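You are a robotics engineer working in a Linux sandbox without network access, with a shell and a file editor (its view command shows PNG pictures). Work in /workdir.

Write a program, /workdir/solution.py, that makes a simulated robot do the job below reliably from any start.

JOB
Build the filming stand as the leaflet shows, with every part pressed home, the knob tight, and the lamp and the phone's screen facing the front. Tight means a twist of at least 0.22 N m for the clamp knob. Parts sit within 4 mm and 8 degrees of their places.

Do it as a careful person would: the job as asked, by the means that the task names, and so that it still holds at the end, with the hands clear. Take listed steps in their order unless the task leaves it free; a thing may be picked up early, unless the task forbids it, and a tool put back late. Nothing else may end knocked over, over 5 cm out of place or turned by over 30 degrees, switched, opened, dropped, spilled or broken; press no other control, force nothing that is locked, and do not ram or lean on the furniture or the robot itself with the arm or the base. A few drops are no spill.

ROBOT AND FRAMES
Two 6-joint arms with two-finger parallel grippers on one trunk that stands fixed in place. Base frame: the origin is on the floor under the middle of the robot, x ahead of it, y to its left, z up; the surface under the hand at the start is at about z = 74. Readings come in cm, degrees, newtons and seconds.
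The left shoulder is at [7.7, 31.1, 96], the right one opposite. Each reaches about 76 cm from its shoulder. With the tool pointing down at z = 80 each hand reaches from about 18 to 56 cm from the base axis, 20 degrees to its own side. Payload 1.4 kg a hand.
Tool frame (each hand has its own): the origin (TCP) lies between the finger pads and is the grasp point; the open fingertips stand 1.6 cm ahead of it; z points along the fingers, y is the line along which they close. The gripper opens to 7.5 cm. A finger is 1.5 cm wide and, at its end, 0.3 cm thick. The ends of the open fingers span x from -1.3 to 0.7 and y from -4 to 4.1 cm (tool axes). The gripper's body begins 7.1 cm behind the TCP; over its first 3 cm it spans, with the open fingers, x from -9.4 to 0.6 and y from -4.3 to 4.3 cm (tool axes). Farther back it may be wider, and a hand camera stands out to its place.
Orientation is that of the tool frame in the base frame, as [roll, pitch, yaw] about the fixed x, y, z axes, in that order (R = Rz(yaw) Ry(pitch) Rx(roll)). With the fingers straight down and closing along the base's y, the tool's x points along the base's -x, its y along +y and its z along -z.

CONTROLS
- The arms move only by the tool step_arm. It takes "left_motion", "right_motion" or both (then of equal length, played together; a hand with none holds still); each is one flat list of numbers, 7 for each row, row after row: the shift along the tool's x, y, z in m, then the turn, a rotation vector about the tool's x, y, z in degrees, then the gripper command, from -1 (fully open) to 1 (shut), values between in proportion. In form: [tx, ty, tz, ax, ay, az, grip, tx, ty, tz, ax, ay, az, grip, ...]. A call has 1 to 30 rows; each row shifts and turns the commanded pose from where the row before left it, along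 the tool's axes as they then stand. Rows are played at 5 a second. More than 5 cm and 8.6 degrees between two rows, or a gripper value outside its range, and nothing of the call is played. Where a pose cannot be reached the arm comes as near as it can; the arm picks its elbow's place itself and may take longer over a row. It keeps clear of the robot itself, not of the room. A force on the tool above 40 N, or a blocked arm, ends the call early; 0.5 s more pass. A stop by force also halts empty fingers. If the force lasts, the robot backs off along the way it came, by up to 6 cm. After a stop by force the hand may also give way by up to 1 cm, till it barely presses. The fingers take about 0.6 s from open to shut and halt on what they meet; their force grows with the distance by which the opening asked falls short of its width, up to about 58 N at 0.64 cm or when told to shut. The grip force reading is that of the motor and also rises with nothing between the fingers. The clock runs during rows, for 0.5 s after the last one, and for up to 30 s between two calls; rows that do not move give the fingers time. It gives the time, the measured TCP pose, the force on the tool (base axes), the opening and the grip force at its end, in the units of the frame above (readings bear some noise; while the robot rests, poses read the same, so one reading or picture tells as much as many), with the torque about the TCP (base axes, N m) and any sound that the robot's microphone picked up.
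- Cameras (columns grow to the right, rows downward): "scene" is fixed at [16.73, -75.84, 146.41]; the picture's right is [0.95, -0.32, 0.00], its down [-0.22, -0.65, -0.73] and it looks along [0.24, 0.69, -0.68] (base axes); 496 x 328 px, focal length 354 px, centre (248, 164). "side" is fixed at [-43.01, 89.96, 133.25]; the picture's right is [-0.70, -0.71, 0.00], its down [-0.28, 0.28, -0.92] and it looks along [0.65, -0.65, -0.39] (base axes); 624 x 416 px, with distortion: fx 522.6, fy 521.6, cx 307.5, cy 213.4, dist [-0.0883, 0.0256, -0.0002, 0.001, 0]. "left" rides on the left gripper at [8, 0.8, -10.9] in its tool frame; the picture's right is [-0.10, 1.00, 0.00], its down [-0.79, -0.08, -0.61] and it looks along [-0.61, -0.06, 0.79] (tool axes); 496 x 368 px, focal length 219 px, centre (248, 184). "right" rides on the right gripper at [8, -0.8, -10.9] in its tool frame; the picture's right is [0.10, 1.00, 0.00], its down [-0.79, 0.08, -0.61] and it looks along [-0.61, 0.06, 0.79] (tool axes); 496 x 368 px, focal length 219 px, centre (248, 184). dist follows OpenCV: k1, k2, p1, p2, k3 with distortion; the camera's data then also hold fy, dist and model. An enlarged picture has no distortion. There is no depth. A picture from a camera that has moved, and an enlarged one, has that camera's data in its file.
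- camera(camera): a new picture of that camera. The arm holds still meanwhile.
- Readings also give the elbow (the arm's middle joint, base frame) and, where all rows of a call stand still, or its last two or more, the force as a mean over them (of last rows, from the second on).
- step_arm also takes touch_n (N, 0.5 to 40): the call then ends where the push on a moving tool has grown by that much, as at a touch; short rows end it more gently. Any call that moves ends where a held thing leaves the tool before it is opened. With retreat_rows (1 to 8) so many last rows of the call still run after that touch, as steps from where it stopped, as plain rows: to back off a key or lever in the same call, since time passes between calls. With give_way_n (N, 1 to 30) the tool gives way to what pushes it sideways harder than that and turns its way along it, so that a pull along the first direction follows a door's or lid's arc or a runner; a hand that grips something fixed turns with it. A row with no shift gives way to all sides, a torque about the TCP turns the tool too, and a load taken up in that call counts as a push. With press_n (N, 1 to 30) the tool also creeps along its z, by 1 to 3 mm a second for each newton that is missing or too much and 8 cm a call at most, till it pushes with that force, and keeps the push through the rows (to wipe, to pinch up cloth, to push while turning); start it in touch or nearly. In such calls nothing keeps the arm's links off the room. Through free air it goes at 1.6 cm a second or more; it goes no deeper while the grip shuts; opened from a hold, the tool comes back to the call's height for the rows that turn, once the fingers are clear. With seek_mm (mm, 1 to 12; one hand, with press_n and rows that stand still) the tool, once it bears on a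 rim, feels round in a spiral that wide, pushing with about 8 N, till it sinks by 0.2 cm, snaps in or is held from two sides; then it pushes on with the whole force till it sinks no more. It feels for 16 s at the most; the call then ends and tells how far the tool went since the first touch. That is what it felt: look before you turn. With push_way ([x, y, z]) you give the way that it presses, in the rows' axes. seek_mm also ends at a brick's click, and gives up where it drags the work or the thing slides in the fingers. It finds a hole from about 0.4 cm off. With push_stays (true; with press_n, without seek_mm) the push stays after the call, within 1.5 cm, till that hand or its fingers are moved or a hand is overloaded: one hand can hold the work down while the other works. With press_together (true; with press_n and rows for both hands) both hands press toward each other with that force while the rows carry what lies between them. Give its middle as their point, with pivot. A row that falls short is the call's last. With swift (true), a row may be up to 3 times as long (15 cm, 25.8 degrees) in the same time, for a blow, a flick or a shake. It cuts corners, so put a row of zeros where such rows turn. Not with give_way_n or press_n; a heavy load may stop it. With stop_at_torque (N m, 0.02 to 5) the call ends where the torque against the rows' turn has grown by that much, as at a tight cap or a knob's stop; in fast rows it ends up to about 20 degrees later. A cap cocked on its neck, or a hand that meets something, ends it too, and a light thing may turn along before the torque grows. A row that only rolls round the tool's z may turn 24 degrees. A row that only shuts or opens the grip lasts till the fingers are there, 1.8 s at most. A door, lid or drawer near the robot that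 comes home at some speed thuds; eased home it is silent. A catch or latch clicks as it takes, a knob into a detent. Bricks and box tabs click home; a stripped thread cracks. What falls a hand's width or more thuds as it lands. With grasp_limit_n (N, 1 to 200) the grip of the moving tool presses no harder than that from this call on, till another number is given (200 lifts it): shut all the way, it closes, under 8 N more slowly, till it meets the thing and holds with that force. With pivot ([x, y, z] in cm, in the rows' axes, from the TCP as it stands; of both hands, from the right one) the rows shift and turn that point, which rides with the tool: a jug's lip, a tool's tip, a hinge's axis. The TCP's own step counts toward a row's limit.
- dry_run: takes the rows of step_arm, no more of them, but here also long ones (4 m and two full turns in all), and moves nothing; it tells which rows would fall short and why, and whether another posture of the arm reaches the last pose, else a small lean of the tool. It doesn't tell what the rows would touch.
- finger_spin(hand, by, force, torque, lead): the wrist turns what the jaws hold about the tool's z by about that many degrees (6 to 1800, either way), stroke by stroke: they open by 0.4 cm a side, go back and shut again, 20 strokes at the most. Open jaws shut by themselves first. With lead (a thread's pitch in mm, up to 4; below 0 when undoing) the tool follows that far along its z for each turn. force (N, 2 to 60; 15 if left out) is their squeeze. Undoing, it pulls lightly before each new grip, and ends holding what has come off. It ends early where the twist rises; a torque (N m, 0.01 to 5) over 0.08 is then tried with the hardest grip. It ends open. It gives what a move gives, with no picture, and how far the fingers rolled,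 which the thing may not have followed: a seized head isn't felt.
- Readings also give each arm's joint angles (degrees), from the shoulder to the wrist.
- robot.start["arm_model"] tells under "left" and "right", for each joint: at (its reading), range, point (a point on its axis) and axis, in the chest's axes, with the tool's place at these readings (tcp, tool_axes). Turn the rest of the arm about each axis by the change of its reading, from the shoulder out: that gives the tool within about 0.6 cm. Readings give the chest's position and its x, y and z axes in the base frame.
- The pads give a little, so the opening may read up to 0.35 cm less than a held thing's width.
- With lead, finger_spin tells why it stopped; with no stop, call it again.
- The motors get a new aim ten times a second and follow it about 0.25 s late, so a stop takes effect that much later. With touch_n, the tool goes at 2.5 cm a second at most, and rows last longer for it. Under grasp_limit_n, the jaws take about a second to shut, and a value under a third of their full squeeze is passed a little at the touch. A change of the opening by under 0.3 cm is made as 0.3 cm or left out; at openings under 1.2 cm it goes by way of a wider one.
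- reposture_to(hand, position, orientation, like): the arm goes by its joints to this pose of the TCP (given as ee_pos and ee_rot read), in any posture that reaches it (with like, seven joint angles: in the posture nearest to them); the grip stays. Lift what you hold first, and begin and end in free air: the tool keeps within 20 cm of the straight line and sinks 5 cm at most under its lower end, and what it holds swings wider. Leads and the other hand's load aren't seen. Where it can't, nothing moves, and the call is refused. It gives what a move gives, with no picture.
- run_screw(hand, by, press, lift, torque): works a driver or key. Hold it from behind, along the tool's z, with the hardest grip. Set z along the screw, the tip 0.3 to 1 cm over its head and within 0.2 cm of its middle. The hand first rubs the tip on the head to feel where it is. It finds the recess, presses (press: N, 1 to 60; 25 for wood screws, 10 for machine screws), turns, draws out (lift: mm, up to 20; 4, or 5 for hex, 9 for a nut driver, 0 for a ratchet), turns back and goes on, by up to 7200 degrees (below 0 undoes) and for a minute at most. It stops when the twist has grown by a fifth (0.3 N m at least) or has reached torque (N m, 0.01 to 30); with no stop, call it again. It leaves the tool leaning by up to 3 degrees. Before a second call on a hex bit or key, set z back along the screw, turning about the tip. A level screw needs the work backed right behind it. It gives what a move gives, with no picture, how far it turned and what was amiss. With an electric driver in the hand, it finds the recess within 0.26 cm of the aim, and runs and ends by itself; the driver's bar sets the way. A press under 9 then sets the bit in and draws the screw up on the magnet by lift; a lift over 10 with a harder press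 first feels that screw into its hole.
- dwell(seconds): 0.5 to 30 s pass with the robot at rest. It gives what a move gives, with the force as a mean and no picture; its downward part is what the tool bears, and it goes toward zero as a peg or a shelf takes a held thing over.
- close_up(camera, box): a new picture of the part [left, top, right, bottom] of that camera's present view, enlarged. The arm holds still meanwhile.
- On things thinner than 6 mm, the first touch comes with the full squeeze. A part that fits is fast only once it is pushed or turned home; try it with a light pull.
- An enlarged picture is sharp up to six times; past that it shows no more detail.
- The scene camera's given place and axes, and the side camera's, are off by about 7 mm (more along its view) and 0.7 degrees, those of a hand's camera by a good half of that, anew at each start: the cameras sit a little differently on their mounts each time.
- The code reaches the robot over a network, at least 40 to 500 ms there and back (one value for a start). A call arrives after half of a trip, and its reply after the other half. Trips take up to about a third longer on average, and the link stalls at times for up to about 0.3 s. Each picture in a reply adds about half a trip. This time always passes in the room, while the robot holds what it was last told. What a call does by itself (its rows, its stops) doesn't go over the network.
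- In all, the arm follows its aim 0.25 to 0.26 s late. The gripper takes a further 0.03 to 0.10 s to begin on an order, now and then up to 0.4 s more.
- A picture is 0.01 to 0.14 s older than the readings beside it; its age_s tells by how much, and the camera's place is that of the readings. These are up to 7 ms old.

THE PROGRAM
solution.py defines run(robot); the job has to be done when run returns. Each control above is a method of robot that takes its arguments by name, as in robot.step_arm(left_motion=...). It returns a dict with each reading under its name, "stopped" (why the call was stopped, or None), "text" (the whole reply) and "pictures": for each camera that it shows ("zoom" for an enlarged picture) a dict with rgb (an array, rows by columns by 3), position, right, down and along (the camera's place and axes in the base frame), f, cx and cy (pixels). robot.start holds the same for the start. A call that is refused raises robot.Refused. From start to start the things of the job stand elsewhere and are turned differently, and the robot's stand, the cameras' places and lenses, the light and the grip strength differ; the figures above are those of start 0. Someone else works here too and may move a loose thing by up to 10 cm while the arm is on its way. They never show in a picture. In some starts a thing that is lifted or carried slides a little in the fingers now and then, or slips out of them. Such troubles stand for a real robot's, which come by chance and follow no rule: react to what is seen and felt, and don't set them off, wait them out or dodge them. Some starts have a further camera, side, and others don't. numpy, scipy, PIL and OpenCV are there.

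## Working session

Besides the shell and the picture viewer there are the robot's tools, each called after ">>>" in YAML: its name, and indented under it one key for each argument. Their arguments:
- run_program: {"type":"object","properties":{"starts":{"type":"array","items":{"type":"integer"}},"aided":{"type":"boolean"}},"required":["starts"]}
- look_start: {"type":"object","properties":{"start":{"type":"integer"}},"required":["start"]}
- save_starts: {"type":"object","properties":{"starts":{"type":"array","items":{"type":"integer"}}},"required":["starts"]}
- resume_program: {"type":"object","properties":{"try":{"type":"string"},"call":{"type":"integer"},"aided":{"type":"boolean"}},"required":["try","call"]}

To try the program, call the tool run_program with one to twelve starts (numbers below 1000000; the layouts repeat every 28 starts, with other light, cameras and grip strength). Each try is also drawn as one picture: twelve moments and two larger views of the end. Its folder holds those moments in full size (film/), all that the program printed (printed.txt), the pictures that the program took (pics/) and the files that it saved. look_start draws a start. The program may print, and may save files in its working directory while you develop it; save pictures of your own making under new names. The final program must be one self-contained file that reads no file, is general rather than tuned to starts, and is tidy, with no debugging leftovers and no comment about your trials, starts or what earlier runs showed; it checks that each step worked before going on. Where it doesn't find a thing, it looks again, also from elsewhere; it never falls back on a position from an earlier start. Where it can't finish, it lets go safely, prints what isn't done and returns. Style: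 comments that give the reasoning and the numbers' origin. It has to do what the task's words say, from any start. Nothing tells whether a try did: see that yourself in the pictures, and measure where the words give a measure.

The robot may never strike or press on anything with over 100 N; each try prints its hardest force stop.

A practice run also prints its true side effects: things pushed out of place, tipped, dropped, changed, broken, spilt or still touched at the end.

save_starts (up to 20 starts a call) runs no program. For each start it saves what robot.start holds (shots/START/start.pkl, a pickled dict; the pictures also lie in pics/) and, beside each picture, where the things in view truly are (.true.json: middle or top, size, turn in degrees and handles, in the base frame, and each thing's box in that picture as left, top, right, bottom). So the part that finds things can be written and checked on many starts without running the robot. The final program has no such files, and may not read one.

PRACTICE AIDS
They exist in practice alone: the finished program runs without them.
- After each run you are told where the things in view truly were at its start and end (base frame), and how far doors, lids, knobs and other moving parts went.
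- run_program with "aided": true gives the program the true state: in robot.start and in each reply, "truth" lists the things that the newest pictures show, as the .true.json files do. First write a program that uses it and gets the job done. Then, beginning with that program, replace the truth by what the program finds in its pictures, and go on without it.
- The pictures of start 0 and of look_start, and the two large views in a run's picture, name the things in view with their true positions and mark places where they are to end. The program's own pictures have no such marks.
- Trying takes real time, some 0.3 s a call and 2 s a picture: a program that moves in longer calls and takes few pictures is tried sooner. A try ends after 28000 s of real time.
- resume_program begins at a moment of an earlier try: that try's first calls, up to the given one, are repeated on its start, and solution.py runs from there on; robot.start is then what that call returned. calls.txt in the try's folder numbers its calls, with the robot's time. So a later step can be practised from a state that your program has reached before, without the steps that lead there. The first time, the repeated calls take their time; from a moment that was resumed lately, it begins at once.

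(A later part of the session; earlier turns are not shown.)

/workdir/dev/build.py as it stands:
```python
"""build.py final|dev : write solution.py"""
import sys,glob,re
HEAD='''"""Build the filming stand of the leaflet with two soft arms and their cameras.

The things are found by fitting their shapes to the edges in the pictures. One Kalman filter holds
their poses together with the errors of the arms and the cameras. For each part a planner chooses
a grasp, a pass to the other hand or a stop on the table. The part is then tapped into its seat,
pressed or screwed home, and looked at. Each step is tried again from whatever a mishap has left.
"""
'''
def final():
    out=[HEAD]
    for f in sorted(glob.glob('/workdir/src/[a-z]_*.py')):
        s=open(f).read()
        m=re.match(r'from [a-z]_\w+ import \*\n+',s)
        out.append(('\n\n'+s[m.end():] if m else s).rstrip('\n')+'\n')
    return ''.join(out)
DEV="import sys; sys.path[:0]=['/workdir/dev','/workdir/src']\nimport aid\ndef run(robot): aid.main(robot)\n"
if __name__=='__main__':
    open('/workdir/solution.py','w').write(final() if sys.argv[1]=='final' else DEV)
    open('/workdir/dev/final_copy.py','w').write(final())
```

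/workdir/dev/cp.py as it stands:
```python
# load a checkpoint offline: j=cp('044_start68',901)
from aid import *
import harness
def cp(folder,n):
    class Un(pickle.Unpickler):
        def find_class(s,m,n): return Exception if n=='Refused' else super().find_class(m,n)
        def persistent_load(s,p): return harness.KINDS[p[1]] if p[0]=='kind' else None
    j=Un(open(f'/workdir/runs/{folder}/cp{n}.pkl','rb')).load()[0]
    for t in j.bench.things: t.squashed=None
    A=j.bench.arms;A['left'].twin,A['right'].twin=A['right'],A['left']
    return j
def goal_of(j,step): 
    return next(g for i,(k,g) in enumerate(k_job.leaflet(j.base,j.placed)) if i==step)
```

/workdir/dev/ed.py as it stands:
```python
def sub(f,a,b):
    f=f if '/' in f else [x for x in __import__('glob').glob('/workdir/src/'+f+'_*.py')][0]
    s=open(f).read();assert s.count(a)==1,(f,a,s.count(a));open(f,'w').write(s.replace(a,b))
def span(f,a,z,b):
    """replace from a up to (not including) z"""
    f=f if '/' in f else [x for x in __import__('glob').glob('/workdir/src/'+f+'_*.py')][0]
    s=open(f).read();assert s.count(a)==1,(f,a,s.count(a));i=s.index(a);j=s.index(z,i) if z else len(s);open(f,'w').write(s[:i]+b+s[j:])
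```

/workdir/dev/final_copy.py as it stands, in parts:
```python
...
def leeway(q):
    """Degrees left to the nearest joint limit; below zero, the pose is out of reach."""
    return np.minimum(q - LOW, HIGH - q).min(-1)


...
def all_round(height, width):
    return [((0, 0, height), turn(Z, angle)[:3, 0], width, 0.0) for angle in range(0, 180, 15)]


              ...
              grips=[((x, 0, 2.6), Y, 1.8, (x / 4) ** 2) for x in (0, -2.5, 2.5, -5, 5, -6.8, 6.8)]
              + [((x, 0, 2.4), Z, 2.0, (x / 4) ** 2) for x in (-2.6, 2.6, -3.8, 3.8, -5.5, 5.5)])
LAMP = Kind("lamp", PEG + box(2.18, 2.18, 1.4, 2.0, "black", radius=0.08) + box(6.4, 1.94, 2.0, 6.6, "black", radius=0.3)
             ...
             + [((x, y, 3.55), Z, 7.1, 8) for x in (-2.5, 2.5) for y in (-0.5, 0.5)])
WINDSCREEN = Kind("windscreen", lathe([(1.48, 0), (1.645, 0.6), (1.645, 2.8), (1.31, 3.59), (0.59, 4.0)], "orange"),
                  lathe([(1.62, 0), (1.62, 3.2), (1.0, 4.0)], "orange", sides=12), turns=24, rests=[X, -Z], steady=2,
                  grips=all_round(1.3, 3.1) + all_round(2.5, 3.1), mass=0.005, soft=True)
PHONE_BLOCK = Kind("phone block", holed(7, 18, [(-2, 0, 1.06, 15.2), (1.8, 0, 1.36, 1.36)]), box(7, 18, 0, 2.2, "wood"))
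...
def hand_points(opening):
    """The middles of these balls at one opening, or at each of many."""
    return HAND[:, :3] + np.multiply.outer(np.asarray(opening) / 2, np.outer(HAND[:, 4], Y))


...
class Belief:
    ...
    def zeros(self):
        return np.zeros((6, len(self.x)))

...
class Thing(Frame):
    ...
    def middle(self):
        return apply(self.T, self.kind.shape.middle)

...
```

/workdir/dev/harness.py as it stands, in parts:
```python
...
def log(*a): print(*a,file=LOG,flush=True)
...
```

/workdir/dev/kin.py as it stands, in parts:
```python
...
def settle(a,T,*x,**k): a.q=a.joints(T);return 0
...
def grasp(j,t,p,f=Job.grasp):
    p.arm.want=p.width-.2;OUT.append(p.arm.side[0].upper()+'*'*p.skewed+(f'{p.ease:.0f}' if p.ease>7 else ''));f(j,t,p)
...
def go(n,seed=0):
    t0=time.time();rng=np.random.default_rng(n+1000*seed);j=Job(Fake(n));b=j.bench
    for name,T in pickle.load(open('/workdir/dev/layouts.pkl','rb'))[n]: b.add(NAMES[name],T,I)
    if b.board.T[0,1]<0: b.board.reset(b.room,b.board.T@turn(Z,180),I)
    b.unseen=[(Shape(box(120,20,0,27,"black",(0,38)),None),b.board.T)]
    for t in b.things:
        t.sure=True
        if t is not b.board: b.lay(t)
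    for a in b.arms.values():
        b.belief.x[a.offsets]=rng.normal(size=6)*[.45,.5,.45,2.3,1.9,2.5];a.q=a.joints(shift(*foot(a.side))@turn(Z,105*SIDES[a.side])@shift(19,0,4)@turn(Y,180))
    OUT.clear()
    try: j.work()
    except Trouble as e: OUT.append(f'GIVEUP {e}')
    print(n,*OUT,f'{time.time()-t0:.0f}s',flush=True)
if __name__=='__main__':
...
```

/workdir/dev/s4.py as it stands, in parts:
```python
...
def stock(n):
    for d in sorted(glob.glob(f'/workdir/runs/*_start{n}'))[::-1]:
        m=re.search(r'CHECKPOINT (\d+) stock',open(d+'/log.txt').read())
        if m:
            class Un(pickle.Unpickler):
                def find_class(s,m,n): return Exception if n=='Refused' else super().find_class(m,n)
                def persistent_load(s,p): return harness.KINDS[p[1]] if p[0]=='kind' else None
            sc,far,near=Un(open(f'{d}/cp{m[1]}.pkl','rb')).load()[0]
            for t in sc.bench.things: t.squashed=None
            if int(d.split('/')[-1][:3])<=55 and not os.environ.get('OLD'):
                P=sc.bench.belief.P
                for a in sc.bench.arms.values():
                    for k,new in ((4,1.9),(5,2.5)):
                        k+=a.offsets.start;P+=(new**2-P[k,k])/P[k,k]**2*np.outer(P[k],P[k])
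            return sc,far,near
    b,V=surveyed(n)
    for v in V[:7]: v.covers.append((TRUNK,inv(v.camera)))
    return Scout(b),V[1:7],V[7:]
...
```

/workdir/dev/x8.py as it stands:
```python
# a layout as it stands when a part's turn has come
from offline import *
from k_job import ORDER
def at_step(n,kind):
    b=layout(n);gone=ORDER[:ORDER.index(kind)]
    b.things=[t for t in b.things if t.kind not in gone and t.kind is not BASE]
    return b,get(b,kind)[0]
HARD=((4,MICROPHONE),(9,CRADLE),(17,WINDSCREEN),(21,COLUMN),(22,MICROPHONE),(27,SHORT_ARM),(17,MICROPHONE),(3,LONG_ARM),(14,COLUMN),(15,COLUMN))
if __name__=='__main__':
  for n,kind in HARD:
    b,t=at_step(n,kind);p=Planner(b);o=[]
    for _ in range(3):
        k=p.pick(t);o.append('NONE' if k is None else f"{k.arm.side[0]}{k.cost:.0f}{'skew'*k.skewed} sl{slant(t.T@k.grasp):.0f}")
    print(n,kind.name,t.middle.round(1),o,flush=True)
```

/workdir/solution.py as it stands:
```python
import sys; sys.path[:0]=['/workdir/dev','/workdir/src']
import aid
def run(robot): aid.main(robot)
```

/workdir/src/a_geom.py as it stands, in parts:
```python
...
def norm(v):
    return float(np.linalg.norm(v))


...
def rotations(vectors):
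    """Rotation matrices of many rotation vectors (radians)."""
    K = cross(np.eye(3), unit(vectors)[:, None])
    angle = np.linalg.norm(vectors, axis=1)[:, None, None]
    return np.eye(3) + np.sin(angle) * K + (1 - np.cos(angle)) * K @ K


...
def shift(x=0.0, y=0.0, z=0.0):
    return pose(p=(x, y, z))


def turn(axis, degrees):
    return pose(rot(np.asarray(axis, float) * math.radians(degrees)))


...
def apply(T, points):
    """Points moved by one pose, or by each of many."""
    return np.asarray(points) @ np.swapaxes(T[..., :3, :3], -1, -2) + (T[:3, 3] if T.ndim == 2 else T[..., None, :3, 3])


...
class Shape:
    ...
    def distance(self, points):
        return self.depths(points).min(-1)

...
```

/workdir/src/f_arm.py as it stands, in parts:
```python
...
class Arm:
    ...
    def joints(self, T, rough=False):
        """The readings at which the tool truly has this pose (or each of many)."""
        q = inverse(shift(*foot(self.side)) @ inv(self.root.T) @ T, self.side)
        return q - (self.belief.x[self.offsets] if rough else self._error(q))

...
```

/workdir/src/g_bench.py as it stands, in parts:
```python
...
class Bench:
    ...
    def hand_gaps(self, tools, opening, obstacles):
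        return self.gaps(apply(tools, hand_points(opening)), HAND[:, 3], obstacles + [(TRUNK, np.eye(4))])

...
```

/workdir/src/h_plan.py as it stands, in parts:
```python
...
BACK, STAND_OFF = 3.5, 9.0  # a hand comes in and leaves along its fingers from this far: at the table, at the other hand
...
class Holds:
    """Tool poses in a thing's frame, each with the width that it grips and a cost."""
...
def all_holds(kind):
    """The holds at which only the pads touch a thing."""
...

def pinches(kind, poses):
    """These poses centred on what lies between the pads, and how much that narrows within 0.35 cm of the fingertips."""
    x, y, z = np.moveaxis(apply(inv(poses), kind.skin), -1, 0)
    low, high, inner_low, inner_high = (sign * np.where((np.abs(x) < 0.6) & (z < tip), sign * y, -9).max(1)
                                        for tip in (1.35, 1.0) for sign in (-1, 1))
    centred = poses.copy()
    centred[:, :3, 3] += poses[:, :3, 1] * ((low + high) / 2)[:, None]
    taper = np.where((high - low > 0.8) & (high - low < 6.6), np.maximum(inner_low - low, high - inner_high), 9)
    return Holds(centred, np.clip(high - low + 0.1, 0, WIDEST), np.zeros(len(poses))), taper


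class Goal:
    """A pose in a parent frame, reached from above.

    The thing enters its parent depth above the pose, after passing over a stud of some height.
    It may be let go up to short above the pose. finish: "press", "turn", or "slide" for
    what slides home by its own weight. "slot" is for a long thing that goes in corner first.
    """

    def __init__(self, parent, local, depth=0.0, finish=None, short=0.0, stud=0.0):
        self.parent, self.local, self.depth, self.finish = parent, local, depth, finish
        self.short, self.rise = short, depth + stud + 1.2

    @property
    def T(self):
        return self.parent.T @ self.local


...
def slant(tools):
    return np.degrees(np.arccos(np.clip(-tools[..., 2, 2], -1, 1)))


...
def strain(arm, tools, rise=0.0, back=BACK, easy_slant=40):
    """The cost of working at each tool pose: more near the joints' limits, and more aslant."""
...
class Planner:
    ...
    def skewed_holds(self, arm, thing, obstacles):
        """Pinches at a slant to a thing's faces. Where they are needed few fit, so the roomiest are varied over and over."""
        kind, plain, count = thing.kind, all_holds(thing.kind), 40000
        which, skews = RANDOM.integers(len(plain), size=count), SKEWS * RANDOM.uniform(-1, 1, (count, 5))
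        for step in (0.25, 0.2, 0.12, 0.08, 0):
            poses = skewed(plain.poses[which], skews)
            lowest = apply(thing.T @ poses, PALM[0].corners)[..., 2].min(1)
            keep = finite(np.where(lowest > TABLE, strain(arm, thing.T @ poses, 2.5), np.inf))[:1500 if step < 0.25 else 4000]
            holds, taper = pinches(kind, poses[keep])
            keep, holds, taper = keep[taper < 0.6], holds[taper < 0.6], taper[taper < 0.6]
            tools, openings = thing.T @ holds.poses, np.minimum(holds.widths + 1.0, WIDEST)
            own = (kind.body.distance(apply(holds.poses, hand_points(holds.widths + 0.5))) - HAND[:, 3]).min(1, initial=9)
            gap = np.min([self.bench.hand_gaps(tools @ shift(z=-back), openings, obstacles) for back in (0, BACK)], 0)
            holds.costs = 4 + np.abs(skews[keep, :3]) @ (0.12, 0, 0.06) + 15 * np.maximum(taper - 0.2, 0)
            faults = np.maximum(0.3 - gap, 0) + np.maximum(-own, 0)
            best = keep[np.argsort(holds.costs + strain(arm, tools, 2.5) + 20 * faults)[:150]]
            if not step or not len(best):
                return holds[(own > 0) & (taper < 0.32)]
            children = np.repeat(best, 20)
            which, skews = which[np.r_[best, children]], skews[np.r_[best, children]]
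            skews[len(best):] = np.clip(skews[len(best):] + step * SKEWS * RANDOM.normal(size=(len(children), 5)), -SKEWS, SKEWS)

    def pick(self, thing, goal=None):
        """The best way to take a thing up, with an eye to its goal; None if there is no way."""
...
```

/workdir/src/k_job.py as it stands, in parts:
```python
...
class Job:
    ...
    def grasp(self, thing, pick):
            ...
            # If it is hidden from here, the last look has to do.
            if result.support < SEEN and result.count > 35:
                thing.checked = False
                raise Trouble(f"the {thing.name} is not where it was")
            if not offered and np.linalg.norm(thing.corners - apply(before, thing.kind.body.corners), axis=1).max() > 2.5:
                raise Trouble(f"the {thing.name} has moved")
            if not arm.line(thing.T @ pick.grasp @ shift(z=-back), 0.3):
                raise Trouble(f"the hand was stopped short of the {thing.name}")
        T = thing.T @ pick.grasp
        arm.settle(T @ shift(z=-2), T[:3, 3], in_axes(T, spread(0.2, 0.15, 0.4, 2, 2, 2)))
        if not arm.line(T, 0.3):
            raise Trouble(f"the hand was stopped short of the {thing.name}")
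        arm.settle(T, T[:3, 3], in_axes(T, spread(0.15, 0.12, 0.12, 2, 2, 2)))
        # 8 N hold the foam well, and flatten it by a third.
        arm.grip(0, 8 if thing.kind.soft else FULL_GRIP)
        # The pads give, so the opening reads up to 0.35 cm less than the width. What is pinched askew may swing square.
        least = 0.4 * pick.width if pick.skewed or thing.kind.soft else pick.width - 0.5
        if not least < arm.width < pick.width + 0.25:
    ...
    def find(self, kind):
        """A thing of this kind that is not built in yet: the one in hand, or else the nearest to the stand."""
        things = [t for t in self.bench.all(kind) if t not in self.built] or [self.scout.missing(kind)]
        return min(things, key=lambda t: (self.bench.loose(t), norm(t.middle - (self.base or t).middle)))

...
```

```bash
cd /workdir && cat > /tmp/e6.py <<'EOF'
from ed import *
sub('d','''              + [((x, 0, 2.4), Z, 2.0, (x / 4) ** 2) for x in (-2.6, 2.6, -3.8, 3.8, -5.5, 5.5)])''',
'''              + [((x, 0, 2.4), Z, 2.0, (x / 4) ** 2) for x in (-2.6, 2.6, -3.8, 3.8, -5.5, 5.5)] + [((0, 0, 0.5), X, 1.2, 4)])''')
sub('d','''grips=all_round(1.3, 3.1) + all_round(2.5, 3.1), mass''','''grips=all_round(1.3, 3.1) + all_round(2.5, 3.1) + [((0, 0, 2.0), Z, 3.9, 4)], mass''')
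span('h','def pinches(kind, poses):','class Goal:','''def pinches(kind, poses):
    """These poses centred on what lies between the pads, and the slope at which that falls away from the fingertips."""
    x, y, z = np.moveaxis(apply(inv(poses), kind.skin), -1, 0)
    low, high, inner_low, inner_high = (sign * np.where((np.abs(x) < 0.6) & (z < tip), sign * y, -9).max(1)
                                        for tip in (1.35, 0.85) for sign in (-1, 1))
    centred = poses.copy()
    centred[:, :3, 3] += poses[:, :3, 1] * ((low + high) / 2)[:, None]
    slope = np.where((high - low > 0.8) & (high - low < 6.6), np.maximum(inner_low - low, high - inner_high) / 0.5, 9)
    return Holds(centred, np.clip(high - low + 0.1, 0, WIDEST), np.zeros(len(poses))), slope


''')
sub('h','''            holds, taper = pinches(kind, poses[keep])
            keep, holds, taper = keep[taper < 0.6], holds[taper < 0.6], taper[taper < 0.6]
''','''            holds, slope = pinches(kind, poses[keep])
            keep, holds, slope = keep[slope < 1.7], holds[slope < 1.7], slope[slope < 1.7]
''')
sub('h','''(0.12, 0, 0.06) + 15 * np.maximum(taper - 0.2, 0)''','''(0.12, 0, 0.06) + 6 * (slope / steepest) ** 2''')
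sub('h','''(own > 0) & (taper < 0.32)]''','''(own > 0) & (slope < steepest)]''')
sub('h','''        which, skews = RANDOM.integers(len(plain), size=count)''','''        # A round thing rolls out from between the fingertips unless they are past its widest.
        steepest = 0.35 if kind.turns > 4 else 0.9
        which, skews = RANDOM.integers(len(plain), size=count)''')
EOF
./py /tmp/e6.py; cat > /tmp/t.py <<'EOF'
from x8 import *
from cp import cp
def show(b,t,tag):
    p=Planner(b)
    for _ in range(3):
        t0=time.time();k=p.pick(t)
        if k is None: print(tag,'NONE');continue
        T=t.T@k.grasp;h,s=pinches(t.kind,k.grasp[None])
        print(tag,f"{k.arm.side[0]} cost {k.cost:.1f} ease {k.ease:.1f} {'skew'*k.skewed} sl{slant(T):.0f} slope {s[0]:.2f} w {k.width:.1f} open {k.opening:.1f} pad",apply(k.grasp,PAD*Z).round(1),'axis',k.grasp[:3,1].round(2),'q',k.arm.joints(T).round(),f'{time.time()-t0:.0f}s',flush=True)
if __name__=='__main__':
  for n,k in ((9,CRADLE),(17,WINDSCREEN)): show(*at_step(n,k),n)
  j=cp('055_start121',705);show(j.bench,j.find(CRADLE),121)
  import glob
  n=max(int(f.split('cp')[-1][:-4]) for f in glob.glob('runs/055_start129/cp*.pkl'))
  n=[int(l.split()[1]) for l in open('runs/055_start129/log.txt') if l.startswith('CHECKPOINT') and 'windscreen' in l][0]
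  j=cp('055_start129',n);show(j.bench,j.find(WINDSCREEN),129)
EOF
cp /tmp/t.py dev/z1.py; ./py dev/z1.py; cat /tmp/k1.txt /tmp/k2.txt
```

```text
9 r cost 17.4 ease 3.5 skew sl39 slope 0.78 w 2.2 open 2.9 pad [-3.5  0.8  1.9] axis [ 0.25 -0.6  -0.76] q [  5.  72.  46.  29. -22. -72.] 5s
9 NONE
9 NONE
17 r cost 16.9 ease 9.7 skew sl50 slope 0.17 w 3.1 open 4.5 pad [ 1.  -0.6  1.1] axis [-0.5  -0.83 -0.24] q [ 24.  79.  38.  13.   8. -34.] 6s
17 r cost 16.3 ease 6.0 skew sl47 slope 0.30 w 3.5 open 4.9 pad [ 0.8 -0.4  0.9] axis [-0.41 -0.86 -0.31] q [ 22.  79.  36.  17.   0. -34.] 6s
17 r cost 16.1 ease 4.8 skew sl48 slope 0.33 w 3.5 open 4.9 pad [ 0.9 -0.5  1. ] axis [-0.43 -0.84 -0.33] q [ 22.  78.  39.  14.  -0. -36.] 6s
121 NONE
121 r cost 15.6 ease 4.6 skew sl38 slope 0.52 w 2.3 open 3.0 pad [ 3.4 -0.8  2. ] axis [-0.35  0.54 -0.76] q [  7.  76.  37.  34. -17. -68.] 5s
121 NONE
129 r cost 11.9 ease 4.1 skew sl52 slope 0.04 w 3.2 open 3.9 pad [-0.7 -0.4  1.1] axis [-0.52  0.85 -0.03] q [22. 79. 39. 15. 22. 61.] 7s
129 r cost 9.8 ease 4.2 skew sl50 slope 0.14 w 3.3 open 4.0 pad [-0.7 -0.5  1.5] axis [-0.56  0.82 -0.06] q [20. 79. 40. 14. 14. 60.] 7s
129 r cost 9.7 ease 4.1 skew sl51 slope 0.12 w 3.3 open 4.0 pad [-0.7 -0.4  0.9] axis [-0.52  0.85 -0.12] q [21. 78. 41. 13. 15. 56.] 7s
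0 L put L put L |shut L |colu R* put R L |slee L |shor L |slee L |long L |slee L |medi L |clam L stroke41 |crad R |lamp R L |micr L put R L |phon R |wind R put R L 42s
1 R put L put L L |shut L |colu R L |slee L |shor L |slee L |long L put L |slee L |medi L put L |clam L stroke40 |crad R L |lamp R L |micr R put R L |phon R |wind L L 36s
2 R put L put L L |shut R |colu R L |slee L |shor L |slee L |long L put L |slee L |medi L |clam L stroke40 |crad R |lamp R L |micr R L |phon R |wind R put R L 46s
15 L put L put L L |shut R |colu R* L |slee L |shor L |slee L |long L |slee L |medi L put L |clam L stroke41 |crad R L |lamp R |micr L put R L |phon R |wind R L 35s
16 L put L L |shut R |colu R L |slee L |shor L |slee L |long L put L |slee L |medi L |clam L stroke40 |crad R |lamp R |micr R L |phon R |wind R L 18s
17 R put L L L |shut R |colu R L |slee L |shor L |slee L |long L put L |slee L |medi L |clam L stroke40 |crad R |lamp R L |micr R* L L |phon R |wind R* L 38s
18 L |shut L |colu R |slee L |shor L |slee L |long L |slee L |medi L |clam L stroke40 |crad R L |lamp R put R L |micr R L |phon R |wind R L 26s
```

```bash
cd /workdir && cat > /tmp/t.py <<'EOF'
from z1 import *
import h_plan
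j=cp('055_start121',705);b=j.bench;t=j.find(CRADLE);print(t.T.round(2),[(x.name,x.middle.round(1)) for x in b.things if norm(x.middle-t.middle)<20])
H=all_holds(CRADLE);peg=H[np.abs(H.poses[:,0,1])>.99];print(len(peg))
h_plan.all_holds=lambda k:peg
show(b,t,'peg')
things=b.things
for kinds in ([PHONE],[PHONE,PHONE_BLOCK]):
    b.things=[x for x in things if x.kind not in kinds];show(b,t,'peg w/o '+kinds[-1].name)
EOF
./py /tmp/t.py
```

```text
[[  0.04  -0.17   0.98  68.  ]
 [ -1.     0.     0.04 -18.01]
 [ -0.01  -0.99  -0.17  75.6 ]
 [  0.     0.     0.     1.  ]] [('phone block', array([ 57.3, -16.9,  75.7])), ('parts block', array([ 56.1, -31.9,  75.7])), ('cradle', array([ 69.7, -17.9,  75.3])), ('microphone', array([64.6, -1. , 75.6])), ('phone', array([ 57.4, -14.9,  78.8]))]
14
peg NONE
peg NONE
peg NONE
peg w/o phone NONE
peg w/o phone NONE
peg w/o phone NONE
peg w/o phone block NONE
peg w/o phone block NONE
peg w/o phone block NONE
```

```bash
cd /workdir && cat > /tmp/t.py <<'EOF'
from z1 import *
import h_plan
j=cp('055_start121',705);b=j.bench;t=j.find(CRADLE);a=b.arms['right'];print(b.belief.x[a.offsets],a.root.T[:3,3])
H=all_holds(CRADLE);peg=H[np.abs(H.poses[:,0,1])>.99]
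T=t.T@peg.poses
print(np.c_[slant(T),T[:,:3,3],leeway(a.joints(T,True)),a.joints(T,True)].round(1))
# brute force: fingertip pinches on the peg
N=400000;G=np.tile(np.eye(4),(N,1,1));base=shift(*apply(t.T,(0,0,.5)))@turn(Z,11)
sl=RANDOM.uniform(25,55,N);ya=RANDOM.uniform(-35,35,N);ro=RANDOM.uniform(-50,50,N)
Rz=lambda a:rotations(np.outer(np.radians(a),Z));Ry=lambda a:rotations(np.outer(np.radians(a),Y))
G[:,:3,:3]=Rz(ya+11)@Ry(180-sl)@Rz(ro);G[:,:3,3]=apply(t.T,(0,0,.5))+RANDOM.uniform(-.7,.7,(N,3))*(1,0,1);G=G@shift(z=-PAD)
G=G[np.isfinite(strain(a,G,2.5))];print(len(G));G=G[:30000]
out=[]
for g in np.array_split(G,30):
    h,s=pinches(CRADLE,inv(t.T)@g);k=(s<1.1)&(h.widths<2);h=h[k];s=s[k]
    if not len(h): continue
    own=(CRADLE.body.distance(apply(h.poses,hand_points(h.widths+.5)))-HAND[:,3]).min(1);T=t.T@h.poses
    gap=lambda kinds:np.min([b.hand_gaps(T@shift(z=-k),h.widths+.7,[(x.kind.body,x.T) for x in b.things if x.kind in kinds]) for k in (0,BACK)],0)
    out.append(np.c_[s,own,gap([WORK_BOARD]),gap([PHONE_BLOCK]),gap([PHONE]),slant(T),a.joints(T,True)[:,5]])
o=np.vstack(out);print(len(o));np.set_printoptions(suppress=True)
for n in (3,4,5): print(o[np.argsort(-o[:,1:n].min(1))[:4]].round(2))
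EOF
./py /tmp/t.py; cat /tmp/k1.txt /tmp/k2.txt | sort -n | grep "<<\|!\|GIVE"
```

```text
[-0.06  0.82 -0.28 -2.04 -0.4   3.81] [  5.76 -30.26  96.14]
[[  24.8   68.8  -18.    76.2  -58.7   10.6   86.9   14.   105.8   -3.9 -176.7]
 [  19.8   68.7  -18.    76.2  -58.2   10.8   86.4   14.   101.3   -3.3 -176.2]
 [  14.8   68.7  -18.    76.2  -57.7   11.    86.1   14.    96.7   -2.7 -175.7]
 [   9.8   68.6  -18.    76.2  -57.3   11.2   85.9   14.    92.    -2.  -175.3]
 [   4.8   68.6  -18.    76.2  -56.9   11.4   85.8   14.    87.1   -1.3 -174.9]
 [   0.7   68.5  -18.    76.2  -56.5   11.6   86.    14.    82.    -0.5 -174.5]
 [   5.3   68.4  -18.    76.2  -56.2   11.9   86.3   14.    76.7    0.3 -174.2]
 [ 174.7   68.6  -18.    74.8 -127.7   11.9  127.3   14.   215.7    0.5  -13.4]
 [ 179.3   68.5  -18.    74.8  -52.2   12.2  128.2   14.  -140.2    1.3  -13.6]
 [ 175.2   68.4  -18.    74.8  -48.1   12.4  128.9   14.  -136.1    2.2  -13.7]
 [ 170.2   68.4  -18.    74.8  -43.8   12.6  129.6   14.  -131.8    3.1  -13.8]
 [ 165.2   68.3  -18.    74.8  -39.4   12.9  130.1   14.  -127.4    4.   -13.8]
 [ 160.2   68.3  -18.    74.9  -34.9   13.1  130.5   14.  -122.9    4.9  -13.7]
 [ 155.2   68.2  -18.    74.9  -30.3   13.4  130.8   14.  -118.3    5.9  -13.5]]
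241616
3444
[[  0.1    0.27   0.3   -0.99  -0.72  44.86   5.01]
 [  0.12   0.27   0.35  -0.05  -0.66  37.62   3.01]
 [  0.41   0.27   0.31  -0.18  -0.93  35.05 -14.85]
 [  0.11   0.27   0.27  -0.17  -0.67  39.57   4.98]]
[[ 0.1   0.26  0.47  0.15 -0.53 35.68  9.41]
 [ 0.04  0.15  0.49  0.13 -0.42 37.95  4.64]
 [ 0.03  0.26  0.47  0.12 -0.63 37.93  3.91]
 [ 0.09  0.26  0.44  0.11 -0.74 35.73  8.07]]
[[ 0.24  0.23  0.05  0.12  0.5  38.17  9.77]
 [ 0.15  0.24  0.1  -0.02  0.05 36.35  6.82]
 [ 0.06  0.15 -0.01 -0.02  0.6  41.01 19.29]
 [ 0.    0.21  0.02 -0.03  0.12 39.77 12.42]]
```

```bash
cd /workdir && cat > /tmp/e7.py <<'EOF'
from ed import *
sub('d','[((0, 0, 0.5), X, 1.2, 4)]','[((0, 0, 0.25), X, 1.2, 4)]')
sub('k','''        T = thing.T @ pick.grasp
        arm.settle(T @ shift(z=-2)''','''        # A pinch askew is shallow, so the fingertips go on a little, even if they then rest on the table.
        T = thing.T @ pick.grasp @ shift(z=0.2 * pick.skewed)
        arm.settle(T @ shift(z=-2)''')
EOF
./py /tmp/e7.py; cat > /tmp/t.py <<'EOF'
from z1 import *
import h_plan
j=cp('055_start121',705);b=j.bench;t=j.find(CRADLE)
show(b,t,121);show(b,t,121);show(*at_step(9,CRADLE),9)
H=all_holds(CRADLE);peg=H[np.abs(H.poses[:,0,1])>.99];print(len(peg))
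h_plan.all_holds=lambda k:peg
show(b,t,'peg');show(*at_step(9,CRADLE),'peg9')
EOF
./py /tmp/t.py;  cat /tmp/k1.txt /tmp/k2.txt | sort -n | cut -c1-300 | sed 's/|slee L //g'
```

```text
121 r cost 12.0 ease 4.0 skew sl41 slope 0.29 w 1.5 open 2.2 pad [ 0.2 -0.7  0.3] axis [-0.89 -0.46  0.02] q [  5.  76.  40.  28. -17.  19.] 5s
121 r cost 13.0 ease 6.3 skew sl37 slope 0.22 w 1.4 open 2.8 pad [ 0.2 -0.7  0.2] axis [-0.95 -0.32  0.01] q [  7.  77.  35.  33. -10.  14.] 4s
121 r cost 13.7 ease 6.4 skew sl41 slope 0.30 w 1.5 open 2.2 pad [ 0.1 -0.5  0.1] axis [-0.94 -0.33 -0.1 ] q [  6.  74.  43.  26. -15.  10.] 4s
121 r cost 13.8 ease 6.4 skew sl41 slope 0.29 w 1.5 open 2.2 pad [ 0.2 -0.7  0.2] axis [-0.93 -0.36 -0.06] q [  6.  74.  43.  26. -15.  13.] 4s
121 r cost 14.0 ease 7.3 skew sl41 slope 0.22 w 1.4 open 2.8 pad [ 0.2 -0.7  0.4] axis [-0.94 -0.33  0.  ] q [  7.  72.  46.  24. -10.  15.] 4s
121 NONE
9 r cost 10.5 ease 3.3 skew sl38 slope 0.25 w 1.5 open 2.9 pad [-0.2  0.7  0.3] axis [ 0.93  0.37 -0.  ] q [  6.  74.  40.  29. -13.  18.] 4s
9 r cost 10.2 ease 3.0 skew sl37 slope 0.33 w 1.4 open 2.8 pad [-0.2  0.8  0.3] axis [ 0.94  0.33 -0.01] q [  6.  75.  38.  31. -12.  17.] 4s
9 r cost 10.6 ease 4.4 skew sl36 slope 0.01 w 1.4 open 2.8 pad [-0.1  0.7  0.2] axis [ 0.95  0.31 -0.01] q [  7.  74.  40.  30. -11.  16.] 4s
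58
peg r cost 12.2 ease 5.3 skew sl39 slope 0.22 w 1.5 open 2.9 pad [ 0.2 -0.8  0.3] axis [-0.94 -0.35  0.02] q [  6.  74.  41.  28. -11.  15.] 4s
peg r cost 12.2 ease 4.5 skew sl41 slope 0.30 w 1.5 open 2.2 pad [ 0.2 -0.8  0.4] axis [-0.92 -0.39 -0.05] q [  5.  77.  37.  30. -17.  13.] 4s
peg r cost 12.1 ease 5.9 skew sl39 slope 0.02 w 1.3 open 2.7 pad [ 0.2 -0.9  0.3] axis [-0.95 -0.3   0.02] q [ 7. 74. 41. 29. -9. 14.] 4s
peg9 r cost 11.4 ease 3.9 skew sl37 slope 0.27 w 1.5 open 2.2 pad [-0.2  0.6  0.3] axis [ 0.92  0.39 -0.  ] q [  5.  76.  37.  32. -15.  19.] 4s
peg9 r cost 10.9 ease 3.9 skew sl38 slope 0.00 w 1.4 open 2.8 pad [-0.2  0.7  0.2] axis [0.92 0.4  0.01] q [  6.  75.  40.  29. -15.  20.] 4s
peg9 r cost 10.7 ease 4.0 skew sl37 slope 0.23 w 1.5 open 2.9 pad [-0.2  0.7  0.3] axis [ 0.95  0.31 -0.03] q [  7.  75.  38.  31. -12.  15.] 4s
0 L put L put L |shut L |colu R* put R L |shor L |long L |medi L |clam L stroke41 |crad R |lamp R L |micr L put R L |phon R |wind R put R L 42s
1 R put L put L L |shut L |colu R L |shor L |long L put L |medi L put L |clam L stroke40 |crad R L |lamp R L |micr R put R L |phon R |wind L L 36s
2 R put L put L L |shut R |colu R L |shor L |long L put L |medi L |clam L stroke40 |crad R |lamp R L |micr R L |phon R |wind R put R L 46s
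3 L put L put R put L L |shut R |colu R L |shor L |long L* |medi L |clam L stroke40 |crad R L |lamp R L |micr R put R L |phon R |wind R L 41s
5 L put L put L L L |shut R |colu R L |shor L |long L |medi L |clam L stroke40 |crad R* L |lamp R |micr R L |phon R |wind R L 26s
6 R put L L L |shut R |colu R L |shor L |long L |medi R |clam L stroke40 |crad R |lamp R* L |micr R L |phon R |wind R put R L 29s
7 L put L |shut R |colu R L |shor L |long L |medi R |clam L stroke40 |crad R* L |lamp R L |micr R put R L |phon R |wind R put R L 40s
8 L put L |shut R |colu R L |shor L* |long L |medi L |clam L stroke41 |crad R |lamp R |micr L* put R L |phon R |wind R L 49s
15 L put L put L L |shut R |colu R* L |shor L |long L |medi L put L |clam L stroke41 |crad R L |lamp R |micr L put R L |phon R |wind R L 35s
16 L put L L |shut R |colu R L |shor L |long L put L |medi L |clam L stroke40 |crad R |lamp R |micr R L |phon R |wind R L 18s
17 R put L L L |shut R |colu R L |shor L |long L put L |medi L |clam L stroke40 |crad R |lamp R L |micr R* L L |phon R |wind R* L 38s
18 L |shut L |colu R |shor L |long L |medi L |clam L stroke40 |crad R L |lamp R put R L |micr R L |phon R |wind R L 26s
19 L put L put L put L L |shut R |colu R L |shor L |long L |medi L |clam L stroke40 |crad R L |lamp R L |micr R L |phon R |wind R L 29s
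20 L put L put R L |shut R |colu R L |shor L |long L |medi L |clam R stroke40 |crad R L |lamp R L |micr R L |phon R |wind R put R L 30s
21 L put L put L put L L L |shut R |colu R* L |shor R* put R |long L |medi L put L |clam L stroke40 |crad R L |lamp R put R L |micr R put R L |phon R |wind R put R L 47s
22 L put L put R L |shut R |colu R L L |shor L put L |long L |medi L put L |clam R stroke40 |crad R |lamp R L |micr R* L |phon R |wind L L 30s
23 L put L put L L |shut R |colu R* L |shor L |long L put L |medi L put L |clam L stroke40 |crad R |lamp R |micr R put R L |phon R |wind R L 50s
```

```bash
cd /workdir && sed -i 's/^WANT=.*/WANT={9:[CRADLE],17:[WINDSCREEN]}/' dev/x9.py && printf "import sys; sys.path[:0]=['/workdir/dev','/workdir/src']\nimport x9\ndef run(robot): x9.go(robot)\n" > solution.py; sleep 100; cat /tmp/k1.txt /tmp/k2.txt | sort -n | cut -c1-300 | sed 's/|slee L //g' | grep "^9\|^1[1-4]\|^2[4-7]"
```

```text
9 L put L L |shut R |colu R L |shor <<no free way for the left arm.>> |shor L* put L |long L |medi L |clam L stroke40 |crad R* L |lamp R |micr L* L |phon R |wind R L 52s
11 L put L put L put R L |shut R |colu R L |shor L |long L |medi L |clam L stroke41 |crad R L |lamp R L |micr R L |phon R |wind R L 23s
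12 L put L L |shut R |colu R L |shor L |long L |medi R |clam L stroke40 |crad R |lamp R |micr R L |phon R |wind R put R L 24s
13 L |shut R |colu R L |shor L |long L |medi L |clam L stroke40 |crad R L |lamp R L L |micr R L |phon R |wind R L 22s
24 L put L put R |shut R |colu R L |shor L |long L put L |medi L |clam L stroke40 |crad R L |lamp R put R L |micr R L |phon R |wind R L <<Leaving out a view: no free way for the right arm.>> 32s
25 R put L put R L |shut R |colu R put R L |shor L |long L |medi R |clam L stroke40 |crad L R |lamp R |micr R* L |phon R |wind R L 29s
26 L put L put L L |shut L |colu R L |shor L |long L |medi L put L |clam L stroke40 |crad R |lamp R L |micr R L |phon R |wind L L 23s
27 L put L put R L |shut R |colu R* L L |shor L* |long L |medi L |clam R stroke40 |crad R |lamp R put R L |micr R L |phon R |wind R L 37s
```

>>> run_program:
  starts: [121,129,37,45]
  aided: true

```text
start 121: the program ran to its end; ended at 107 s after 43 calls; force stops 0; side effects: none; picture: runs/056_start121/film.png
truly, at the start (base frame, cm): stand base middle [47.2, 1.1, 76.3], turned 21.0 degrees; spacer sleeve middle [36.0, 42.6, 75.5], turned 150.0 degrees; short stand arm middle [63.8, 8.6, 75.6], turned 84.0 degrees; spacer sleeve middle [37.5, 32.3, 75.5], turned 175.0 degrees; long stand arm middle [45.6, 22.4, 75.6], turned 145.0 degrees; spacer sleeve middle [66.5, 34.3, 75.5], turned -83.0 degrees; medium stand arm middle [49.6, 35.3, 75.6], turned 172.0 degrees; phone middle [56.8, -15.0, 78.6], turned 179.0 degrees; shutter remote middle [37.9, -27.1, 75.4], turned -18.0 degrees; square column middle [51.4, -42.4, 75.6], turned -33.0 degrees; clamp knob middle [39.8, -15.8, 75.6], turned -1.0 degrees; microphone middle [64.0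, -1.1, 75.7], turned 139.0 degrees; foam windscreen middle [47.8, -45.0, 75.5], turned -40.0 degrees; video lamp middle [55.6, -35.0, 78.7], turned -91.0 degrees; phone cradle middle [69.0, -18.0, 75.3], turned 92.0 degrees; phone block middle [56.8, -17.0, 75.7], turned -91.0 degrees
truly, at the end (base frame, cm): stand base middle [47.2, 1.1, 76.3], turned 21.0 degrees; spacer sleeve middle [36.0, 42.6, 75.5], turned 150.0 degrees; short stand arm middle [63.8, 8.6, 75.6], turned 84.0 degrees; spacer sleeve middle [37.5, 32.3, 75.5], turned 175.0 degrees; long stand arm middle [45.6, 22.4, 75.6], turned 145.0 degrees; spacer sleeve middle [66.5, 34.3, 75.5], turned -83.0 degrees; medium stand arm middle [49.6, 35.3, 75.6], turned 172.0 degrees; phone middle [56.8, -15.0, 78.6], turned 179.0 degrees; shutter remote middle [37.9, -27.1, 75.4], turned -18.0 degrees; square column middle [51.4, -42.4, 75.6], turned -33.0 degrees; clamp knob middle [39.8, -15.8, 75.6], turned -1.0 degrees; microphone middle [64.0, -1.1, 75.7], turned 139.0 degrees; foam windscreen middle [47.8, -45.0, 75.5], turned -40.0 degrees; video lamp middle [55.6, -35.0, 78.7], turned -91.0 degrees; phone cradle middle [43.8, 13.0, 76.5], turned -145.0 degrees; work board middle [51.0, 1.1, 74.3], turned -91.0 degrees

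start 129: the program ran to its end; ended at 131 s after 49 calls; force stops 0; side effects: none; picture: runs/056_start129/film.png
truly, at the start (base frame, cm): stand base middle [53.2, 11.4, 76.3], turned 126.0 degrees; spacer sleeve middle [46.0, 49.2, 75.5], turned -77.0 degrees; short stand arm middle [54.9, 42.8, 75.6], turned 91.0 degrees; spacer sleeve middle [37.3, 29.6, 75.5], turned 38.0 degrees; long stand arm middle [65.5, 40.5, 75.6], turned 160.0 degrees; spacer sleeve middle [38.3, 43.8, 75.5], turned -41.0 degrees; medium stand arm middle [48.3, 32.8, 75.6], turned -13.0 degrees; phone middle [55.6, -8.3, 78.6], turned 179.0 degrees; shutter remote middle [34.4, 0.9, 75.4], turned -115.0 degrees; square column middle [32.8, -27.9, 75.9], turned 89.0 degrees; clamp knob middle [39.5, -6.7, 75.6], turned -90.0 degrees; microphone middle [67.0, -30.1, 75.5], turned -47.0 degrees; foam windscreen middle [71.5, -6.8, 75.5], turned -123.0 degrees; video lamp middle [54.2, -37.6, 75.3], turned 155.0 degrees; phone cradle middle [55.5, -12.1, 77.1], turned -1.0 degrees; parts block middle [54.4, -25.3, 75.7], turned -91.0 degrees
truly, at the end (base frame, cm): stand base middle [53.2, 11.4, 76.3], turned 126.0 degrees; spacer sleeve middle [46.0, 49.2, 75.5], turned -77.0 degrees; short stand arm middle [54.9, 42.8, 75.6], turned 91.0 degrees; spacer sleeve middle [37.3, 29.6, 75.5], turned 38.0 degrees; long stand arm middle [65.5, 40.5, 75.6], turned 160.0 degrees; spacer sleeve middle [38.3, 43.8, 75.5], turned -41.0 degrees; medium stand arm middle [48.3, 32.8, 75.6], turned -13.0 degrees; phone middle [55.6, -8.3, 78.6], turned 179.0 degrees; shutter remote middle [34.4, 0.9, 75.4], turned -115.0 degrees; square column middle [32.8, -27.9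, 75.9], turned 89.0 degrees; clamp knob middle [39.5, -6.7, 75.6], turned -90.0 degrees; microphone middle [67.1, -30.1, 75.4], turned -47.0 degrees; foam windscreen middle [41.6, 3.2, 76.1], turned -24.0 degrees; video lamp middle [54.2, -37.6, 75.3], turned 155.0 degrees; phone cradle middle [55.5, -12.1, 77.1], turned -1.0 degrees; work board middle [49.7, 7.7, 74.3], turned -91.0 degrees

start 37: the program ran to its end; ended at 90 s after 40 calls; force stops 0; side effects: none; picture: runs/056_start37/film.png
truly, at the start (base frame, cm): stand base middle [47.2, 1.1, 76.3], turned 21.0 degrees; spacer sleeve middle [36.0, 42.6, 75.5], turned 150.0 degrees; short stand arm middle [63.8, 8.6, 75.6], turned 84.0 degrees; spacer sleeve middle [37.5, 32.3, 75.5], turned 175.0 degrees; long stand arm middle [45.6, 22.4, 75.6], turned 145.0 degrees; spacer sleeve middle [66.5, 34.3, 75.5], turned -83.0 degrees; medium stand arm middle [49.6, 35.3, 75.6], turned 172.0 degrees; phone middle [56.8, -15.0, 78.6], turned 179.0 degrees; shutter remote middle [37.9, -27.1, 75.4], turned -18.0 degrees; square column middle [51.4, -42.4, 75.6], turned -33.0 degrees; clamp knob middle [39.8, -15.8, 75.6], turned -1.0 degrees; microphone middle [64.0, -1.1, 75.7], turned 139.0 degrees; foam windscreen middle [47.8, -45.0, 75.5], turned -40.0 degrees; video lamp middle [55.6, -35.0, 78.7], turned -91.0 degrees; phone cradle middle [69.0, -18.0, 75.3], turned 92.0 degrees; work board middle [51.0, 1.1, 74.3], turned -91.0 degrees
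truly, at the end (base frame, cm):

start 45: the program ran to its end; ended at 139 s after 50 calls; force stops 0; side effects: none; picture: runs/056_start45/film.png
truly, at the start (base frame, cm): stand base middle [53.2, 11.4, 76.3], turned 126.0 degrees; spacer sleeve middle [46.0, 49.2, 75.5], turned -77.0 degrees; short stand arm middle [54.9, 42.8, 75.6], turned 91.0 degrees; spacer sleeve middle [37.3, 29.6, 75.5], turned 38.0 degrees; long stand arm middle [65.5, 40.5, 75.6], turned 160.0 degrees; spacer sleeve middle [38.3, 43.8, 75.5], turned -41.0 degrees; medium stand arm middle [48.3, 32.8, 75.6], turned -13.0 degrees; phone middle [55.6, -8.3, 78.6], turned 179.0 degrees; shutter remote middle [34.4, 0.9, 75.4], turned -115.0 degrees; square column middle [32.8, -27.9, 75.9], turned 89.0 degrees; clamp knob middle [39.5, -6.7, 75.6], turned -90.0 degrees; microphone middle [67.0, -30.1, 75.5], turned -47.0 degrees; foam windscreen middle [71.5, -6.8, 75.5], turned -123.0 degrees; video lamp middle [54.2, -37.6, 75.3], turned 155.0 degrees; phone cradle middle [55.5, -12.1, 77.1], turned -1.0 degrees; work board middle [49.7, 7.7, 74.3], turned -91.0 degrees
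truly, at the end (base frame, cm): stand base middle [53.2, 11.4, 76.3], turned 126.0 degrees; spacer sleeve middle [46.0, 49.2, 75.5], turned -77.0 degrees; short stand arm middle [54.9, 42.8, 75.6], turned 91.0 degrees; spacer sleeve middle [37.3, 29.6, 75.5], turned 38.0 degrees; long stand arm middle [65.5, 40.5, 75.6], turned 160.0 degrees; spacer sleeve middle [38.3, 43.8, 75.5], turned -41.0 degrees; medium stand arm middle [48.3, 32.8, 75.6], turned -13.0 degrees; phone middle [55.6, -8.3, 78.6], turned 179.0 degrees; shutter remote middle [34.4, 0.9, 75.4], turned -115.0 degrees; square column middle [32.8, -27.9, 75.9], turned 89.0 degrees; clamp knob middle [39.5, -6.7, 75.6], turned -90.0 degrees; microphone middle [67.1, -30.1, 75.4], turned -47.0 degrees; foam windscreen middle [40.3, 7.9, 76.1], turned -13.0 degrees; video lamp middle [54.2, -37.6, 75.3], turned 155.0 degrees; phone cradle middle [55.5, -12.1, 77.1], turned -1.0 degrees; work board middle [49.7, 7.7, 74.3], turned -91.0 degrees
```

```bash
cd /workdir; for s in 121 37 129 45; do ./l2 $s STEP | grep -v "adopt\|CHECK" | head -14; done; cat /tmp/k1.txt | grep "^14"
```

```text
runs/056_start121
STEP cradle
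[20 t=57 cpu=6] GRASP cradle right cost 11.6 slant 40 skew at [69.1 -18.1 75.3] grip [-.38 1.05 -.37]
 width 1.23 want 1.5397547126420328 off [.49 .12 . 1.14 -1.8 .22]
 in hand [-.95 -.28 1.54 -9.22 8.84 14.09]
[34 t=86 cpu=7] PUT [43.98 12.96 79.08]
DONE cradle
runs/056_start37
STEP cradle
[19 t=50 cpu=6] GRASP cradle right cost 12.5 slant 39 skew at [69. -18.1 75.3] grip [-.31 .9 -.48]
 width 1.48 want 1.5276287163893576 off [.29 .09 -.06 .78 -1.68 .05]
 in hand [-.15 .12 -.2 2.91 6.81 2.89]
[34 t=76 cpu=7] PUT [52.38 -49.73 79.96]
DONE cradle
runs/056_start129
STEP windscreen
[21 t=53 cpu=24] GRASP windscreen right cost 21.1 slant 50 skew at [71.5 -6.6 75.6] grip [-1.09 -.81 2.58]
 width 1.93 want 3.303117323473498 off [.51 .23 .54 -.38 -1.09 -.4]
 in hand [.98 -.36 -.76 -2.53 -1.98 -.04]
[41 t=112 cpu=27] PUT [42.78 .93 76.23]
DONE windscreen
runs/056_start45
STEP windscreen
[21 t=58 cpu=17] GRASP windscreen right cost 19.6 slant 50 skew at [71.3 -6.8 75.7] grip [-1.07 -.76 2.7]
 width 2.36 want 3.2798351413597966 off [.22 .07 .02 -.08 -1.33 -.69]
 in hand [.43 -.29 -.54 8.02 4.52 -9.62]
[42 t=117 cpu=20] PUT [38.91 5.97 76.23]
DONE windscreen
14 L put L put R |shut R |colu R* L |slee L |shor L |slee L |long L |slee L |medi L |clam L stroke37 |crad R |lamp R L |micr R* L |phon R |wind R L 37s
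```

```bash
cd /workdir && ./py dev/build.py dev && cat solution.py && cp -r src /tmp/src_bak4
```

```text
import sys; sys.path[:0]=['/workdir/dev','/workdir/src']
import aid
def run(robot): aid.main(robot)
```

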